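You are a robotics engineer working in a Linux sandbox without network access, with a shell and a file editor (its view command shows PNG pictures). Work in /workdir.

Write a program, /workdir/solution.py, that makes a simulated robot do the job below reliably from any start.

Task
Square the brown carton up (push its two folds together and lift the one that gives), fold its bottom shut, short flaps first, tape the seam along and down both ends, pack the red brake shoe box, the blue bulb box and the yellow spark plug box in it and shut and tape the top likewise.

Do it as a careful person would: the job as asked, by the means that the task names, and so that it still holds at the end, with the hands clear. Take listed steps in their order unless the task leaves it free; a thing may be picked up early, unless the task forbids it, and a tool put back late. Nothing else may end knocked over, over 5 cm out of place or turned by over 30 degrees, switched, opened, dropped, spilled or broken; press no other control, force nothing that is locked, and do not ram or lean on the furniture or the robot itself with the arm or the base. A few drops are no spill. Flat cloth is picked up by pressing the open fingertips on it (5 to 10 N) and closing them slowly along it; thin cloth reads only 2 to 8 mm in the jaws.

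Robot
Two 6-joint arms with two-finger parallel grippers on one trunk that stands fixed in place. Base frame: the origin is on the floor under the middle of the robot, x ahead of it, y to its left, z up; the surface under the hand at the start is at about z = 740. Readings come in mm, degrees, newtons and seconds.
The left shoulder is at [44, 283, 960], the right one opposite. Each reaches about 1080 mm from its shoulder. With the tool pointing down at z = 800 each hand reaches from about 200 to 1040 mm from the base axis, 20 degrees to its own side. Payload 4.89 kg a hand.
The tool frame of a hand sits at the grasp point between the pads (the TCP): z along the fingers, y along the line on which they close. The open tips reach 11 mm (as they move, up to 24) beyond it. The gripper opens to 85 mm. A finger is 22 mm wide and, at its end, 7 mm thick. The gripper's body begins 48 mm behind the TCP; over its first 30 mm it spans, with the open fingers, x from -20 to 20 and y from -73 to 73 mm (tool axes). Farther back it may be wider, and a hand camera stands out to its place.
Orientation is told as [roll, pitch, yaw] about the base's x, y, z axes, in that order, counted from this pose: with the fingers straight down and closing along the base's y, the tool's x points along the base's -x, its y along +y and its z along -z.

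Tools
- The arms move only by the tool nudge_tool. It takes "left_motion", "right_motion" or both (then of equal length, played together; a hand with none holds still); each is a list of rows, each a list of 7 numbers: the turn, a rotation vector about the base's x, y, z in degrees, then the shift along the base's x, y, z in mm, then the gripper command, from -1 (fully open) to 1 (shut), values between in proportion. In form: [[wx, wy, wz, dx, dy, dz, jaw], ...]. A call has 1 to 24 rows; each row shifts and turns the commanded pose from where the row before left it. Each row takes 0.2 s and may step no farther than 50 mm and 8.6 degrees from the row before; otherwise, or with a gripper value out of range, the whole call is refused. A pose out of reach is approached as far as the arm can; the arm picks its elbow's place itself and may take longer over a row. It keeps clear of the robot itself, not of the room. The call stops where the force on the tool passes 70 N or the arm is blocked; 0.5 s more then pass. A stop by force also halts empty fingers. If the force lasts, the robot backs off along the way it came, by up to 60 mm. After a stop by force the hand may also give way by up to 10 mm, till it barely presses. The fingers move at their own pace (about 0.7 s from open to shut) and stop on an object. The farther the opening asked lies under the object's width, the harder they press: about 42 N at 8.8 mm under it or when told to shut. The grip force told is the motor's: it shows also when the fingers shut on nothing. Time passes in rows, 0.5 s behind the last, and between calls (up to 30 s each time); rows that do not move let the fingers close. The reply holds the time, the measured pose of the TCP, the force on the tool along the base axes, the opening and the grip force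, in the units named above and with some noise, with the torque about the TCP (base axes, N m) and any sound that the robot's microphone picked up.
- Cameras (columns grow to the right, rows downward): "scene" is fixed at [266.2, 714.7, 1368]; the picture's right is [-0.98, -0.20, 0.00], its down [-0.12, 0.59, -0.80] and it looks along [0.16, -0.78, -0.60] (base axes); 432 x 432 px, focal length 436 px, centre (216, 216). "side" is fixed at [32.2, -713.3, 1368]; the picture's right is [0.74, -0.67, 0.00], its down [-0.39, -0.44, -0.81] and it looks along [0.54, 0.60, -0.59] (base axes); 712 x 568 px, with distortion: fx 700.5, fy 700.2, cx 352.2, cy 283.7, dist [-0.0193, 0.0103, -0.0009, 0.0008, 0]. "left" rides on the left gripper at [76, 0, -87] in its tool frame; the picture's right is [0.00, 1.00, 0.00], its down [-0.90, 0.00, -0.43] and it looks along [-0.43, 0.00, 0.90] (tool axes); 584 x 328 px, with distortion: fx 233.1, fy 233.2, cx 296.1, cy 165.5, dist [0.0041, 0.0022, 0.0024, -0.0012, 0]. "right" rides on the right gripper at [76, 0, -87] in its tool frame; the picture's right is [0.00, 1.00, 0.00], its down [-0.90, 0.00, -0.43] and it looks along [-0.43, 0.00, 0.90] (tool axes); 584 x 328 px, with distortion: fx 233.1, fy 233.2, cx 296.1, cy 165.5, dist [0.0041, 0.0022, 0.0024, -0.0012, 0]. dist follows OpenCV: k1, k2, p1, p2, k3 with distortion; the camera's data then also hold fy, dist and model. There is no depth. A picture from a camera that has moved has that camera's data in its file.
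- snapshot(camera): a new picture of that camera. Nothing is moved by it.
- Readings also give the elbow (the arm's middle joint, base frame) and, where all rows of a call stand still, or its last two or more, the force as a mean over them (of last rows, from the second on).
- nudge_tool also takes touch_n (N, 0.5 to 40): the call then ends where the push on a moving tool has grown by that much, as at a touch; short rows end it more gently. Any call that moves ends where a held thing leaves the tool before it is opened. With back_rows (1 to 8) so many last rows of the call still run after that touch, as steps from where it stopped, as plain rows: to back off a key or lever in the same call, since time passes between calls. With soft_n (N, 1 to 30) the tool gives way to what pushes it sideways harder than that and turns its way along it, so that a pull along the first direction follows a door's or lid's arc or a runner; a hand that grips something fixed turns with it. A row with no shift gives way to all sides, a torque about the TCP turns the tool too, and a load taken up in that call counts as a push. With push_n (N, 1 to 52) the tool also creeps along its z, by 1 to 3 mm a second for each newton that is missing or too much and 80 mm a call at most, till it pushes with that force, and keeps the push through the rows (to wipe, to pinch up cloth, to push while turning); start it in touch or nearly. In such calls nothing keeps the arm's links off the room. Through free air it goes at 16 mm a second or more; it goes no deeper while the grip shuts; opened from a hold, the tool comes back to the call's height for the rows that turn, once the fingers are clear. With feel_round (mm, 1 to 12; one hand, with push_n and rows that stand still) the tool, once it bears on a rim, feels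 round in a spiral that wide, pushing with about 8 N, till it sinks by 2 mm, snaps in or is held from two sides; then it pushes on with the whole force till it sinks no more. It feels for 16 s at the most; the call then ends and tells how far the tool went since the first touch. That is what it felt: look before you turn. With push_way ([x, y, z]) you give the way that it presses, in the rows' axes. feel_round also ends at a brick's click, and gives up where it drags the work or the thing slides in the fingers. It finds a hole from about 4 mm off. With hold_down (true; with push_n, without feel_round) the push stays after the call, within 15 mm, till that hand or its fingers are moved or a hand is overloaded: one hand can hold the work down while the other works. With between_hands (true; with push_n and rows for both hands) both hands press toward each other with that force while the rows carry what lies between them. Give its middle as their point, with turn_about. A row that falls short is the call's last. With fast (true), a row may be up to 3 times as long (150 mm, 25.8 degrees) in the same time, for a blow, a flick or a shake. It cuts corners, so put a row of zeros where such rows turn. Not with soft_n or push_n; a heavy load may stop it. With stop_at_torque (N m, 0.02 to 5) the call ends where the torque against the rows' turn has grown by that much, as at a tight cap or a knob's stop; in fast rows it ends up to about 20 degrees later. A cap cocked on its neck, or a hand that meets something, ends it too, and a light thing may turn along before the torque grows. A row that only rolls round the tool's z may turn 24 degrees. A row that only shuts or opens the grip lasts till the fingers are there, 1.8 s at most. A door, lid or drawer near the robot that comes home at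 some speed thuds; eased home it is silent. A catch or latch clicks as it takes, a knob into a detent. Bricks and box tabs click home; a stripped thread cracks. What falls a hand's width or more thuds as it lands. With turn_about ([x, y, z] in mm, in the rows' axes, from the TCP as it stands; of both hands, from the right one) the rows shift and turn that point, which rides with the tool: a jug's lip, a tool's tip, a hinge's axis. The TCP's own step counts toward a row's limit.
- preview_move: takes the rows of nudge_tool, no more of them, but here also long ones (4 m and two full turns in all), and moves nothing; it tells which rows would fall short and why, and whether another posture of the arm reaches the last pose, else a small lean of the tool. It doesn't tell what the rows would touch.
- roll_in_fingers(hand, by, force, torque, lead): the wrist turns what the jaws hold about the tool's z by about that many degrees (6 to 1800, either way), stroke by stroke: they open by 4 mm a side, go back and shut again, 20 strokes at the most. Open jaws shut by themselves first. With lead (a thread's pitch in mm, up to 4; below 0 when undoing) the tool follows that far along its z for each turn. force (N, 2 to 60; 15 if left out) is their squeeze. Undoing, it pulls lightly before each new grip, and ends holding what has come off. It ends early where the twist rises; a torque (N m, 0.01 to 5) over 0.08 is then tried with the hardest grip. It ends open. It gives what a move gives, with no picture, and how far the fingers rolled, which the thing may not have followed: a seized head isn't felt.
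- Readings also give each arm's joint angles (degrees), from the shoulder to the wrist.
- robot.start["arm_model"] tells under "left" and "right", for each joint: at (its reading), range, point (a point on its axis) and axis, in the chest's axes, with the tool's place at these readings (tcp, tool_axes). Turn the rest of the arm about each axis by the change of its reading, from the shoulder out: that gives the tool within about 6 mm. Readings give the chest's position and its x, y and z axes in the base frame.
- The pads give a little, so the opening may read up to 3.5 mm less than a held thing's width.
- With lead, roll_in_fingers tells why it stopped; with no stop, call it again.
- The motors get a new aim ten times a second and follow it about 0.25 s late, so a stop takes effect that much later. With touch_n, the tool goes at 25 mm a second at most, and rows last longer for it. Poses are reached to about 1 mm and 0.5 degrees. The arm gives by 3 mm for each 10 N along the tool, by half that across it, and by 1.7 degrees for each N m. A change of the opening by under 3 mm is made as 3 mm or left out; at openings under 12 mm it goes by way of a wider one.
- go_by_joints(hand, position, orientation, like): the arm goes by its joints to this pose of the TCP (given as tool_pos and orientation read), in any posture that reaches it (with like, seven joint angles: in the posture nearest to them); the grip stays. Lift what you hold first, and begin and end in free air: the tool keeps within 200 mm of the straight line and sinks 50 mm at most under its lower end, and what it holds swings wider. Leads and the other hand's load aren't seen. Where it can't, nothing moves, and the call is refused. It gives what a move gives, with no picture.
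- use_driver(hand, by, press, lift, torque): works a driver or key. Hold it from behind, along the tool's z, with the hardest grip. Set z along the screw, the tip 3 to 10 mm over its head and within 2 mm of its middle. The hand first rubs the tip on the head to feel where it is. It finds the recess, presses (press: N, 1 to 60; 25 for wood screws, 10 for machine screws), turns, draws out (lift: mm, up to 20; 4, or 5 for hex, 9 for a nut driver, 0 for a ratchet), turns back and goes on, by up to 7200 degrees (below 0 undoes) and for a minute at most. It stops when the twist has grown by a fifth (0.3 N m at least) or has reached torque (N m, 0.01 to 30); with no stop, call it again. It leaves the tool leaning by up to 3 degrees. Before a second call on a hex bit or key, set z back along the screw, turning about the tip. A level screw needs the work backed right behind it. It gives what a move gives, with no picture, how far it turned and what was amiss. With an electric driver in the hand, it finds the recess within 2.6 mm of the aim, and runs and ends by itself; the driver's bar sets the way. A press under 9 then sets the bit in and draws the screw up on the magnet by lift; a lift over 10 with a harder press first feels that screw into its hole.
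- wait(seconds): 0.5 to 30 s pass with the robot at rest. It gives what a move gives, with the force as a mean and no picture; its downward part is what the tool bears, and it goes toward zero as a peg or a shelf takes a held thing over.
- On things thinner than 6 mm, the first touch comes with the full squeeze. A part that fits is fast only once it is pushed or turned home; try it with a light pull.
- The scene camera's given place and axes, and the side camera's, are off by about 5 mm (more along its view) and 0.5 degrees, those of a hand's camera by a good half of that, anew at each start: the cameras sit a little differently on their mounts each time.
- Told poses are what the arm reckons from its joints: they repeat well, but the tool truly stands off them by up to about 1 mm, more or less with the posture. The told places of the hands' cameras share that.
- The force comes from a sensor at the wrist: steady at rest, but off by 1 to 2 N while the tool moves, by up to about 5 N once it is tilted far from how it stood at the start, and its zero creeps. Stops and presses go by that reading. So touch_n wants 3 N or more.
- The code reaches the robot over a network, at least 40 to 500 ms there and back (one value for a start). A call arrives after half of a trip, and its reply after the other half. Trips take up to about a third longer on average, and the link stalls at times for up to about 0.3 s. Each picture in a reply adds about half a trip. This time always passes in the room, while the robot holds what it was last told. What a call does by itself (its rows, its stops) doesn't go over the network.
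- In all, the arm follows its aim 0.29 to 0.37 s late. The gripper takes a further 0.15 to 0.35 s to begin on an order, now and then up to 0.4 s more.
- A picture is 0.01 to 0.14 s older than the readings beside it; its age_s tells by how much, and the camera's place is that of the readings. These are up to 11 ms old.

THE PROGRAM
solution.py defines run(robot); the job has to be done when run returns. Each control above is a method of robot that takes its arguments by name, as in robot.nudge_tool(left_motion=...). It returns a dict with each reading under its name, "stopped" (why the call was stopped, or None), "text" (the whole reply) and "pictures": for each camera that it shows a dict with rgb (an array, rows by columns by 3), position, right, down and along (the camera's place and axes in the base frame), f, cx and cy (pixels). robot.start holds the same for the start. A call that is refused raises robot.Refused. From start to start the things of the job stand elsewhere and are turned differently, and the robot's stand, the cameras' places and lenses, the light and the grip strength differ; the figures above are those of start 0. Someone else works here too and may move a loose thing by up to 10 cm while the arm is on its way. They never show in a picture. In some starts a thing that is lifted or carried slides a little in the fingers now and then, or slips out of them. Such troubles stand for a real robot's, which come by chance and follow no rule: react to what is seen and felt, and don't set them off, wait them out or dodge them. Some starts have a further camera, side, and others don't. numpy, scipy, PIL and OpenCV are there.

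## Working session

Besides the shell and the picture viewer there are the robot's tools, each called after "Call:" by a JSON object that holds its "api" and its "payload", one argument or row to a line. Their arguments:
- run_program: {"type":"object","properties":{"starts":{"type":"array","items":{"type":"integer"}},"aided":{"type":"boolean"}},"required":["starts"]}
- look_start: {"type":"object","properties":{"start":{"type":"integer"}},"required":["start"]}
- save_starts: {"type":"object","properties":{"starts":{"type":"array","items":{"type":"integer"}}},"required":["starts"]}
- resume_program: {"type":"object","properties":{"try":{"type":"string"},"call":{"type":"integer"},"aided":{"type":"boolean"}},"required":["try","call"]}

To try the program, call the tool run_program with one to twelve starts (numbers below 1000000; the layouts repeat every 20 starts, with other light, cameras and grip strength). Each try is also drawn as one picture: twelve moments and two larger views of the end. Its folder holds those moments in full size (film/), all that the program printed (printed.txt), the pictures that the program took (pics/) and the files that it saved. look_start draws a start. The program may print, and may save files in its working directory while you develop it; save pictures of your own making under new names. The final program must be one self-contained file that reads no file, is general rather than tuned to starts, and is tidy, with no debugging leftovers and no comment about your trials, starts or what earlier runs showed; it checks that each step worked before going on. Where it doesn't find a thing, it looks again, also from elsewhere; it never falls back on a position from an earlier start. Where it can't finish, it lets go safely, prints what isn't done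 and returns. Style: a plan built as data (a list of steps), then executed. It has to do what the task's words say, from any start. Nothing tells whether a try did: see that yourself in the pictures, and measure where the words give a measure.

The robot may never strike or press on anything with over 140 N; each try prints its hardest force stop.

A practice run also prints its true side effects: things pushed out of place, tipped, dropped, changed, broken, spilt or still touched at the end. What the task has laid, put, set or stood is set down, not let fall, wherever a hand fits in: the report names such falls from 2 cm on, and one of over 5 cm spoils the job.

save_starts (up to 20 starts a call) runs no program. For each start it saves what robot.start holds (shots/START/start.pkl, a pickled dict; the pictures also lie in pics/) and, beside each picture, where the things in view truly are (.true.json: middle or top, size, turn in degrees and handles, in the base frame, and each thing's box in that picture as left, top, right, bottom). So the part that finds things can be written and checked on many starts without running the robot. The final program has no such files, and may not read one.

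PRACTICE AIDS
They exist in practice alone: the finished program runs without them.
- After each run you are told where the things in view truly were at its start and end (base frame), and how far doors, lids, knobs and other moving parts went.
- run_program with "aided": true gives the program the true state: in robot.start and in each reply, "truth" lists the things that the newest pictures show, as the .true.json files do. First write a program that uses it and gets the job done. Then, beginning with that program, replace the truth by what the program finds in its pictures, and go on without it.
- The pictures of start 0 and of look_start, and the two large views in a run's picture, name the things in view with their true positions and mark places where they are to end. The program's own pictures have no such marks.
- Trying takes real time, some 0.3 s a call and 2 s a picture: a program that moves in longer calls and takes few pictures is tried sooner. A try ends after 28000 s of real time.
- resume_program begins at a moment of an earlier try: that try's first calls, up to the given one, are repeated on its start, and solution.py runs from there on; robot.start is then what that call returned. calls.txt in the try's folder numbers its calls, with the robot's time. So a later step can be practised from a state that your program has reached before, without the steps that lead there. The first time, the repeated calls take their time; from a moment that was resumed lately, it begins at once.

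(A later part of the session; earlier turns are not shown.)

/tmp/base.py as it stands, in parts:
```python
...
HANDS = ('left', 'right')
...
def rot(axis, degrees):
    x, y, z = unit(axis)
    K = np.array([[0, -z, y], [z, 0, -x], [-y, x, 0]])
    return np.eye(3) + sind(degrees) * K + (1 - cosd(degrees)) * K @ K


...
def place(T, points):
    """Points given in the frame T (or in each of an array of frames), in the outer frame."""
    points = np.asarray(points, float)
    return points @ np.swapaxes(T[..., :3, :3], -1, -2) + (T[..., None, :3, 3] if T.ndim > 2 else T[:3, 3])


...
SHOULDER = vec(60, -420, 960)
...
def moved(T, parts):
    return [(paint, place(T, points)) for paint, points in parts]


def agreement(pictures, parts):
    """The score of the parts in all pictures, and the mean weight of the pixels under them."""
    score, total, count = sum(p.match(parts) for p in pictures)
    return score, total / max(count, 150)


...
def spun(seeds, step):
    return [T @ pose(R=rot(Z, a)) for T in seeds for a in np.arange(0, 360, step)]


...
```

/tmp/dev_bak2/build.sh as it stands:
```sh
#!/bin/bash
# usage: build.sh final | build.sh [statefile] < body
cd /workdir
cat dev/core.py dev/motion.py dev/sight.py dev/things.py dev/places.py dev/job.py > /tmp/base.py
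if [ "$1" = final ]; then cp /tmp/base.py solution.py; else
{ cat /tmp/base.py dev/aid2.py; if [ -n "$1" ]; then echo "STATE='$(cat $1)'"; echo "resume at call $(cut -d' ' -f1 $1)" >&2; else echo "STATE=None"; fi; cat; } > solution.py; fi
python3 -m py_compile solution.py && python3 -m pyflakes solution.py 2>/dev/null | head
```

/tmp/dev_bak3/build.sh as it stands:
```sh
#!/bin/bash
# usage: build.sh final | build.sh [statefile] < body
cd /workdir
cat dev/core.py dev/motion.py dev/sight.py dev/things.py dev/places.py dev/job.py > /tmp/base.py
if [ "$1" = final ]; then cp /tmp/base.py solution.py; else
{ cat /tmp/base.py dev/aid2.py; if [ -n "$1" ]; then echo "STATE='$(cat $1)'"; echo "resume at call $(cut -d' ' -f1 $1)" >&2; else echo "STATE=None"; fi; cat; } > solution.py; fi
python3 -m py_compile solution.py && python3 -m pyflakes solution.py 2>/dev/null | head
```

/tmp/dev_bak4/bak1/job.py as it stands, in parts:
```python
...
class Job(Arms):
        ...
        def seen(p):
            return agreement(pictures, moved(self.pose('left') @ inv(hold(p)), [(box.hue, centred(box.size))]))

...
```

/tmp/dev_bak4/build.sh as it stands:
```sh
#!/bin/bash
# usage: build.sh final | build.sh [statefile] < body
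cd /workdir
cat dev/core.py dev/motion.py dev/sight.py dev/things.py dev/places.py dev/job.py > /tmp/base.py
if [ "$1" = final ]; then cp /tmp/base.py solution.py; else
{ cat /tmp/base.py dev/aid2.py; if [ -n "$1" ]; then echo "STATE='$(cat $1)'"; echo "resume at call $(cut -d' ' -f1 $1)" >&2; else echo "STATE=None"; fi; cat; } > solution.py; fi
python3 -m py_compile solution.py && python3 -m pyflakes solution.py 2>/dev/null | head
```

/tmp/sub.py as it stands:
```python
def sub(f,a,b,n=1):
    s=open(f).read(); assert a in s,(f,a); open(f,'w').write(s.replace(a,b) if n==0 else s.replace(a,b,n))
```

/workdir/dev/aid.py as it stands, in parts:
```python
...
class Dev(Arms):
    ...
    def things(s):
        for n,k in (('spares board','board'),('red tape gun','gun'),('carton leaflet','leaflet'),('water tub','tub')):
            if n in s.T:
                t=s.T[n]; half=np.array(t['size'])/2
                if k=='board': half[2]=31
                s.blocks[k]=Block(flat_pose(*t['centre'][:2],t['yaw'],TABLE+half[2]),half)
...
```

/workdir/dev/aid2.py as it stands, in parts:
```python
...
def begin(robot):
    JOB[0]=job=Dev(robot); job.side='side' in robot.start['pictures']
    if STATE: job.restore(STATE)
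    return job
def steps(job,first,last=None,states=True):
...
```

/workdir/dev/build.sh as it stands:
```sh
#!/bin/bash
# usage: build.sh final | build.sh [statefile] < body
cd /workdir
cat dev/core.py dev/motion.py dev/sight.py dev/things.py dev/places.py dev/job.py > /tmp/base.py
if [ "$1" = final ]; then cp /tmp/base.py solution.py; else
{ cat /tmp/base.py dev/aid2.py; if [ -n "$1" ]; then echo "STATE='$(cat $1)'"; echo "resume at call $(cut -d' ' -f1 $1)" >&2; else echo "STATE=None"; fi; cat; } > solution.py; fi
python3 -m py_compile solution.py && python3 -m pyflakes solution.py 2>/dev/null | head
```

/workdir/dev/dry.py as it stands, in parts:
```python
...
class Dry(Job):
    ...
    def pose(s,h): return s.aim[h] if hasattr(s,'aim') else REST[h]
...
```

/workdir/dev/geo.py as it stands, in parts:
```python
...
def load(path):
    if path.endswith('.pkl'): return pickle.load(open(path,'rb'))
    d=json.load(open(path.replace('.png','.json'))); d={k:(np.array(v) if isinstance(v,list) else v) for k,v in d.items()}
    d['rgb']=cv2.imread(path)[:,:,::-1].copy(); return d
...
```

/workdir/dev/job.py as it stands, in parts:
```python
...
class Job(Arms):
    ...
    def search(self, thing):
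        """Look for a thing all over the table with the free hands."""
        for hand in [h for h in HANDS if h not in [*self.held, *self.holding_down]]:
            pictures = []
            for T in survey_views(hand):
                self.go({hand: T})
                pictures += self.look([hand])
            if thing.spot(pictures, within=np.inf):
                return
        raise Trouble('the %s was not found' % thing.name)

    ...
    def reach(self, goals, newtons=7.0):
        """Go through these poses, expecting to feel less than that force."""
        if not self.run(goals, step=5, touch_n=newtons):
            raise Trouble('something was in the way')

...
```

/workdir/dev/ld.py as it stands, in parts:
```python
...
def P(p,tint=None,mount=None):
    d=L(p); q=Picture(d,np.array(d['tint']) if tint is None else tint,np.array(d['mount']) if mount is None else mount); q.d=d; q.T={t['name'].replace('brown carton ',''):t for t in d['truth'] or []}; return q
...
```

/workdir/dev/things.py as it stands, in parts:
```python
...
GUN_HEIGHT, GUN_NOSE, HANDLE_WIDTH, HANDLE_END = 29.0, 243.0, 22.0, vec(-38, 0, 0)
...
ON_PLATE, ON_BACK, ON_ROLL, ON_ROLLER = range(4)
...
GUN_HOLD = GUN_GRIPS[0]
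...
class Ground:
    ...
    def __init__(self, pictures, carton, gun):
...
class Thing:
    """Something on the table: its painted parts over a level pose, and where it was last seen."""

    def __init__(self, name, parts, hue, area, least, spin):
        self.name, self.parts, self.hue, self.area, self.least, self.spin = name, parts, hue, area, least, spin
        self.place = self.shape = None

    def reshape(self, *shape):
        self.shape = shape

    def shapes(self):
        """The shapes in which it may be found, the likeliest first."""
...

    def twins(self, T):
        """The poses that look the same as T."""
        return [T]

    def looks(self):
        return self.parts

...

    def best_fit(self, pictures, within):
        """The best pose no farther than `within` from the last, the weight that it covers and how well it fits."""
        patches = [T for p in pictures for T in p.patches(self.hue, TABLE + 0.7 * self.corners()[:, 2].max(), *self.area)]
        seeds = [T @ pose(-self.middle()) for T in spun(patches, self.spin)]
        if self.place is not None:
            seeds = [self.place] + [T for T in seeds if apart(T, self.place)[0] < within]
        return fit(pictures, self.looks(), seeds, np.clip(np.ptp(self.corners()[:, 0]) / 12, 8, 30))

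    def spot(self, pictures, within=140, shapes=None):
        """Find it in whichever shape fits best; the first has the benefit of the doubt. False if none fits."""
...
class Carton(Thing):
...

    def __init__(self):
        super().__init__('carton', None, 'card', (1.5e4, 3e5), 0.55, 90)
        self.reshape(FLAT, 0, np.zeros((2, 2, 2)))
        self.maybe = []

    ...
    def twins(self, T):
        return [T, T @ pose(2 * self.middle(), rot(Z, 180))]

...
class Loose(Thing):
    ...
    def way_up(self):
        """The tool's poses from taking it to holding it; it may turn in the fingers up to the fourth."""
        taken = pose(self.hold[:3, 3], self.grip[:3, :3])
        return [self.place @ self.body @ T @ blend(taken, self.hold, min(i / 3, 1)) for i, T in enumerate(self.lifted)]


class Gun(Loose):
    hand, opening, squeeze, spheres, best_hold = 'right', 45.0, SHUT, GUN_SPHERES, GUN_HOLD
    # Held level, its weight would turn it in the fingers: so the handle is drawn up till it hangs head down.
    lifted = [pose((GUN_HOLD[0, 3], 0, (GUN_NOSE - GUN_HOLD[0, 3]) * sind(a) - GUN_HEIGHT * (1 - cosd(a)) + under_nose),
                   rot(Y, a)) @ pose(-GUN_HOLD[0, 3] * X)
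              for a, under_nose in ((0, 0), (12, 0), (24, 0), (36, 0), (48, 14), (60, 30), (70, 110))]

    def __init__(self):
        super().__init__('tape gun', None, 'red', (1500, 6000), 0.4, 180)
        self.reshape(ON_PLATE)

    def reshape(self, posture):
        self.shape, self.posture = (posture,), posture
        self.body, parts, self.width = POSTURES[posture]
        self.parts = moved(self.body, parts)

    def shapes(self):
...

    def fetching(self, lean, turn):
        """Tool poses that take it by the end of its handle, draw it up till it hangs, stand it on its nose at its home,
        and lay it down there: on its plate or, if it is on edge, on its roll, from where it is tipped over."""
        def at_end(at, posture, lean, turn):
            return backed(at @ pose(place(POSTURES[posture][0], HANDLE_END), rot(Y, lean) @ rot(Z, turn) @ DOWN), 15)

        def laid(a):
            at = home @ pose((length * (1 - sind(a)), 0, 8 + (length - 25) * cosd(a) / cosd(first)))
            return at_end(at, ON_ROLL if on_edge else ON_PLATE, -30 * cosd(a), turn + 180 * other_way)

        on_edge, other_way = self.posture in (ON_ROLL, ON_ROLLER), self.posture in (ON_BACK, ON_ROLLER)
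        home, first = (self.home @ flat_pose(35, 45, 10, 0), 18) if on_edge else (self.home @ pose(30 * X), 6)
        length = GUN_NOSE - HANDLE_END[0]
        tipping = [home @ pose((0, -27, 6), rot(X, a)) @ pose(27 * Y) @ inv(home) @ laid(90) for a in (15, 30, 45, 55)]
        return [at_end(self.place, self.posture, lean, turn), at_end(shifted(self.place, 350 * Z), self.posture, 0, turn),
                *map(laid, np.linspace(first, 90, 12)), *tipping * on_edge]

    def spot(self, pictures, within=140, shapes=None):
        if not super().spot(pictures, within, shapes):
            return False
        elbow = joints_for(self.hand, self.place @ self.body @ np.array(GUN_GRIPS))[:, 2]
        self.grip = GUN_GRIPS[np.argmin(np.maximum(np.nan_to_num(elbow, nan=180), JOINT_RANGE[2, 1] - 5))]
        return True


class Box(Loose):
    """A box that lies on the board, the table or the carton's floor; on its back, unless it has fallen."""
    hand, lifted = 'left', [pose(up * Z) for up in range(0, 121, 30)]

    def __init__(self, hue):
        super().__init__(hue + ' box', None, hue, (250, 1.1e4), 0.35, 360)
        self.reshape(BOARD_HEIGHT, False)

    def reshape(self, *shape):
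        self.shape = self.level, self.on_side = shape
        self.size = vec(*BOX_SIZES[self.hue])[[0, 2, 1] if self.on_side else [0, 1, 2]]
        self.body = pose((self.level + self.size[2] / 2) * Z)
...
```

```bash
cd /workdir; export OMP_NUM_THREADS=1
python3 - <<'E'
exec(open('/tmp/sub.py').read())
t='dev/things.py'; j='dev/job.py'
s=open(t).read(); a=s.index("    lifted = [pose((GUN_HOLD[0, 3], 0"); b=s.index("              for a, under_nose in ((0, 0)")
s=s[:a]+"    lifted = [pose((GUN_NOSE, 0, under_nose - GUN_HEIGHT), rot(Y, a)) @ pose((-GUN_NOSE, 0, GUN_HEIGHT))\n"+s[b:]
open(t,'w').write(s)
sub(t,"(48, 14), (60, 30), (70, 110))]","(48, 14), (60, 30), (70, 95))]")
sub(t,"""    def fetching(self, lean, turn):""","""    def best_fit(self, pictures, within):
        \"\"\"It may have fallen far. A red box looks much like its handle, so the head has to fit by itself as well.\"\"\"
        T, total, quality = super().best_fit(pictures, np.inf)
        return T, total, quality and min(quality, agreement(pictures, moved(T, self.parts[1:]))[1] + 0.1)

    def fetching(self, lean, turn):""")
sub(j,"""        for hand in [h for h in HANDS if h not in [*self.held, *self.holding_down]]:
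            pictures = []
""","""        for hand in HANDS[::-1] if thing.hand == 'right' else HANDS:
            if hand in self.held or hand in self.holding_down:
                continue
            pictures = []
""")
sub(t,'''    """Something on the table: its painted parts over a level pose, and where it was last seen."""
''','''    """Something on the table: its painted parts over a level pose, and where it was last seen."""
    hand = 'right'
''')
sub(t,"    hand, opening, squeeze, spheres, best_hold = 'right', 45.0,","    opening, squeeze, spheres, best_hold = 45.0,")
E
dev/build.sh final; cat > /tmp/t_post2.py <<'E'
exec(open('dev/ld.py').read())
import os
rows=[]
for f in sorted(glob.glob('runs/05[57]_start*/c*r.json')):
    d=json.load(open(f)); t=[x for x in d['truth'] or [] if 'gun' in x['name']]
    if np.ndim(d['tint'])==0 or d['read']['right_finger_force']>3 : continue
    if '057_start25' in f and int(f[-9:-6])>70: continue
    p=P(f[:-5]); g=Gun(); g.home=np.eye(4); ok=g.spot([p])
    if ok: T,tot,q=g.best_fit([p],1)
    if t or ok:
        t=t and t[0]; err=ok and t and np.linalg.norm(g.place[:2,3]-t['handles'][0][:2])
        if not ok or not t or err>7 or (g.posture==0)!=(t['tilt']<10): print(f[5:-5],ok and (g.posture,np.round(g.place[:2,3]),round(tot),round(q,2)),t and (t['handles'],t['tilt']),flush=True)
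        else: rows.append(q)
print(len(rows),np.round(np.percentile(rows,(0,10,50)),2))
E
python3 /tmp/t_post2.py & python3 dev/dry.py 0 1 2 3 7 9 11 16 17 | cut -c1-200; wait
```

```text
055_start25/c024r False ([[367.0, -607.0, 769.0]], 0)
055_start25/c046r False ([[367.0, -607.0, 769.0]], 0)
055_start25/c074r (0, array([ 363., -607.]), 1335, np.float64(0.51)) []
055_start30/c023r False ([[313.0, -682.0, 769.0]], 0)
055_start30/c045r False ([[313.0, -682.0, 769.0]], 0)
055_start30/c073r (0, array([ 311., -680.]), 2150, np.float64(0.89)) []
055_start30/c105r False ([[221.0, -689.0, 794.0]], 79)
055_start30/c126r False ([[158.0, -675.0, 737.0]], 94)
055_start30/c128r (2, array([ 159., -651.]), 1874, np.float64(0.75)) []
055_start30/c133r (1, array([ 167., -646.]), 1180, np.float64(0.45)) []
055_start30/c135r False ([[158.0, -674.0, 743.0]], 90)
055_start30/c156r (1, array([395.,  47.]), 997, np.float64(0.46)) []
055_start30/c158r False ([[155.0, -667.0, 743.0]], 90)
055_start30/c160r (2, array([ 157., -646.]), 1813, np.float64(0.75)) []
055_start30/c165r (1, array([ 164., -638.]), 1215, np.float64(0.45)) []
055_start31/c024r (3, array([ 452., -532.]), 3319, np.float64(0.4)) ([[295.0, -559.0, 769.0]], 0)
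055_start31/c045r False ([[295.0, -559.0, 769.0]], 0)
055_start31/c050r False ([[295.0, -559.0, 769.0]], 0)
055_start31/c059r False ([[295.0, -559.0, 769.0]], 0)
055_start31/c063r False ([[295.0, -559.0, 769.0]], 0)
055_start31/c072r False ([[295.0, -559.0, 769.0]], 0)
055_start31/c092r (0, array([ 293., -560.]), 4283, np.float64(0.84)) []
055_start31/c102r (0, array([ 291., -559.]), 1932, np.float64(0.65)) []
055_start31/c106r (0, array([ 292., -559.]), 1942, np.float64(0.66)) []
055_start36/c064r False ([[333.0, -510.0, 769.0]], 0)
055_start36/c088r (0, array([ 332., -511.]), 4585, np.float64(0.88)) []
055_start36/c098r (0, array([ 330., -511.]), 2445, np.float64(0.87)) []
055_start36/c102r (0, array([ 330., -511.]), 2457, np.float64(0.87)) []
057_start27/c036r False ([[355.0, -682.0, 769.0]], 0)
057_start27/c048r (0, array([ 353., -683.]), 3234, np.float64(0.91)) []
057_start27/c053r (0, array([ 352., -681.]), 1848, np.float64(0.89)) []
057_start27/c158r False ([[359.0, -717.0, 770.0]], 1)
057_start29/c036r False ([[237.0, -721.0, 769.0]], 90)
057_start29/c047r (2, array([ 233., -722.]), 2390, np.float64(0.79)) []
057_start29/c052r (2, array([ 234., -718.]), 417, np.float64(0.55)) []
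057_start29/c125r False ([[218.0, -669.0, 762.0]], 90)
057_start29/c137r (2, array([ 214., -666.]), 2240, np.float64(0.78)) []
057_start29/c142r (2, array([ 211., -659.]), 1124, np.float64(0.58)) ([[218.0, -669.0, 762.0]], 90)
057_start30/c036r False ([[246.0, -844.0, 769.0]], 0)
057_start30/c049r (0, array([ 246., -843.]), 3748, np.float64(0.92)) []
057_start30/c127r False ([[240.0, -829.0, 772.0]], 90)
057_start30/c139r (2, array([ 241., -828.]), 2313, np.float64(0.77)) []
44 [0.62 0.68 0.82]
0 (421, -119, -63) (430, -194, -125) c4 r1788 38s  [(2,-90,45,31),(6,0,-30,56),(6,-90,45,27),(6,-90,45,34)]
1 (530, -269, -90) (429, -281, -126) c6 r1847 32s 1:{l.ground:-2,r.joints3:0} [(2,-90,30,30),(2,0,-30,50),(6,0,-30,67),(6,-90,45,43),(6,-90,45,17),(6,0,-15,23)]
2 (611, -278, -67) (584, -93, -160) c2 r511 55s 5: FAIL a move was stopped: reach @['tape', 'take', 'take'] 5:{r.plate:-999,r.mast:-999,r.head:-999,r.shelf:-999,r.leaflet:-999,r.itself:-999,r.upperarm
3 (549, -311, -83) (429, -245, -126) c6 r1836 31s 6:{r.ground:4} [(2,-90,15,32),(2,0,-30,42),(6,0,-30,54),(6,-90,45,47),(6,-90,30,21),(6,0,-15,23)]
7 (585, -174, -83) (442, -76, -125) c4 r1783 36s  [(2,-90,45,29),(6,0,-15,78),(6,-90,45,57),(6,-90,45,25)]
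9 (523, -319, -87) (413, -266, -125) c4 r1774 27s 1:{l.ground:1,r.ground:4,r.leaflet:2} [(2,-90,45,16),(6,0,-30,51),(6,-90,30,23),(6,-90,45,24)]
11 (494, -258, -90) (428, -236, -126) c5 r1798 27s 1:{l.ground:-3,r.joints3:4} [(2,-90,15,39),(2,0,-30,38),(6,90,-45,9),(6,90,-75,14),(6,0,-15,23)]
16 (405, -97, -57) (433, -190, -125) c4 r1809 35s  [(2,-90,45,20),(6,90,-45,20),(6,90,-60,28),(6,0,-30,27)]
17 (498, -216, -83) (394, -192, -118) c4 r1758 30s  [(2,-90,45,42),(6,0,-30,48),(6,-90,45,59),(6,-90,45,18)]
```

```bash
cd /workdir; export OMP_NUM_THREADS=1; python3 - <<'E'
exec(open('/tmp/sub.py').read())
t='dev/things.py'; j='dev/job.py'
s=open(t).read(); a=s.index("    # Held level, its weight would turn it in the fingers"); b=s.index("    def __init__(self):\n        super().__init__('tape gun'")
s=s[:a]+"\n"+s[b:]
open(t,'w').write(s)
sub(t,"""    def best_fit(self, pictures, within):
        \"\"\"It may have""","""    def lifted(self):
        \"\"\"Held level, its weight would turn it in the fingers: so the handle is drawn up about the nose till the gun
        hangs head down, well over the table. The nose is only pulled nearer where the arm would not reach.\"\"\"
        pull = np.clip(np.linalg.norm((place(self.place, GUN_NOSE * X) - SHOULDER)[:2]) - 700, 0, 120)
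        return [pose((GUN_NOSE - pull * (a / 70) ** 2, 0, up - GUN_HEIGHT), rot(Y, a)) @ pose((-GUN_NOSE, 0, GUN_HEIGHT))
                for a, up in ((0, 0), (12, 0), (24, 0), (36, 0), (48, 14), (60, 30), (70, 95))]

    def best_fit(self, pictures, within):
        \"\"\"It may have""")
sub(t,"in enumerate(self.lifted)]","in enumerate(self.lifted())]")
sub(t,"    hand, lifted = 'left', [pose(up * Z) for up in range(0, 121, 30)]\n","    hand = 'left'\n")
sub(t,"""    def twins(self, T):
        return spun([T], 180)
""","""    def twins(self, T):
        return spun([T], 180)

    def lifted(self):
        return [pose(up * Z) for up in range(0, 121, 30)]
""")
sub(t,"""        self.parts = moved(self.body, parts)
""","""        self.parts, self.least = moved(self.body, parts), 0.4 if posture == ON_PLATE else 0.5
""")
E
dev/build.sh final; python3 dev/dry.py 2 4 5 6 8 10 | cut -c1-170 & python3 dev/dry.py 12 13 14 15 18 19 | cut -c1-170; wait
```

```text
12 (528, -211, -87) (468, -208, -126) c5 r1851 35s  [(2,-90,45,44),(2,0,-15,63),(6,90,-45,20),(6,90,-75,33),(6,0,-30,39)]
13 (487, -215, -80) (394, -174, -118) c4 r1776 30s  [(2,-90,45,42),(6,0,-30,47),(6,-90,45,51),(6,-90,45,34)]
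14 (540, -240, -93) (464, -227, -126) c5 r1838 35s 1:{r.ground:2,r.tapegun:1} [(2,-90,45,48),(2,0,-15,56),(6,90,-45,14),(6,90,-75,29),(6,0,-15,33)]
15 (528, -319, -90) (463, -258, -122) c6 r1865 34s 1:{r.ground:2,r.tapegun:4} [(2,-90,30,33),(2,0,0,45),(6,0,0,58),(6,-90,45,48),(6,-90,45,15),(6,0,0,23)]
18 (533, -283, -87) (450, -204, -126) c4 r1781 31s 1:{l.ground:4} [(2,-90,45,14),(6,0,-15,51),(6,-90,45,61),(6,-90,45,27)]
19 (528, -240, -87) (464, -232, -126) c6 r1872 37s 1:{l.ground:-3} [(2,-90,45,48),(2,0,-15,57),(6,0,-15,67),(6,-90,45,51),(6,-90,45,23),(6,0,-15,31)]
2 (611, -278, -67) (584, -93, -160) c5 r1902 66s 12:{r.upperarm:-3} [(2,-90,45,19),(2,0,30,61),(6,-90,45,18),(6,-90,45,21),(6,0,15,23)]
4 (487, -276, -90) (419, -252, -125) c5 r1792 32s 1:{l.ground:-8} [(2,-90,45,15),(6,0,-30,52),(6,0,0,96),(6,-90,45,19),(6,-90,45,16)]
5 (560, -258, -90) (455, -184, -125) c4 r1780 32s 1:{l.ground:-1} [(2,-90,45,26),(6,0,-15,64),(6,-90,45,58),(6,-90,45,34)]
6 (505, -251, -80) (413, -248, -125) c4 r1761 30s  [(2,-90,45,27),(6,0,-30,44),(6,-90,30,58),(6,-90,45,27)]
8 (564, -258, -87) (468, -262, -126) c6 r1879 36s  [(2,-90,45,39),(2,0,-15,66),(6,0,0,45),(6,-90,45,63),(6,-90,45,34),(6,0,-15,34)]
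10 (498, -287, -90) (403, -244, -122) c4 r1763 27s 1:{l.ground:-3} [(2,-90,45,25),(6,0,-30,48),(6,-90,45,21),(6,-90,45,26)]
```

```bash
cd /workdir; dev/build.sh <<'E'
def run(robot): steps(begin(robot),0)
E
```

```text
(no output)
```

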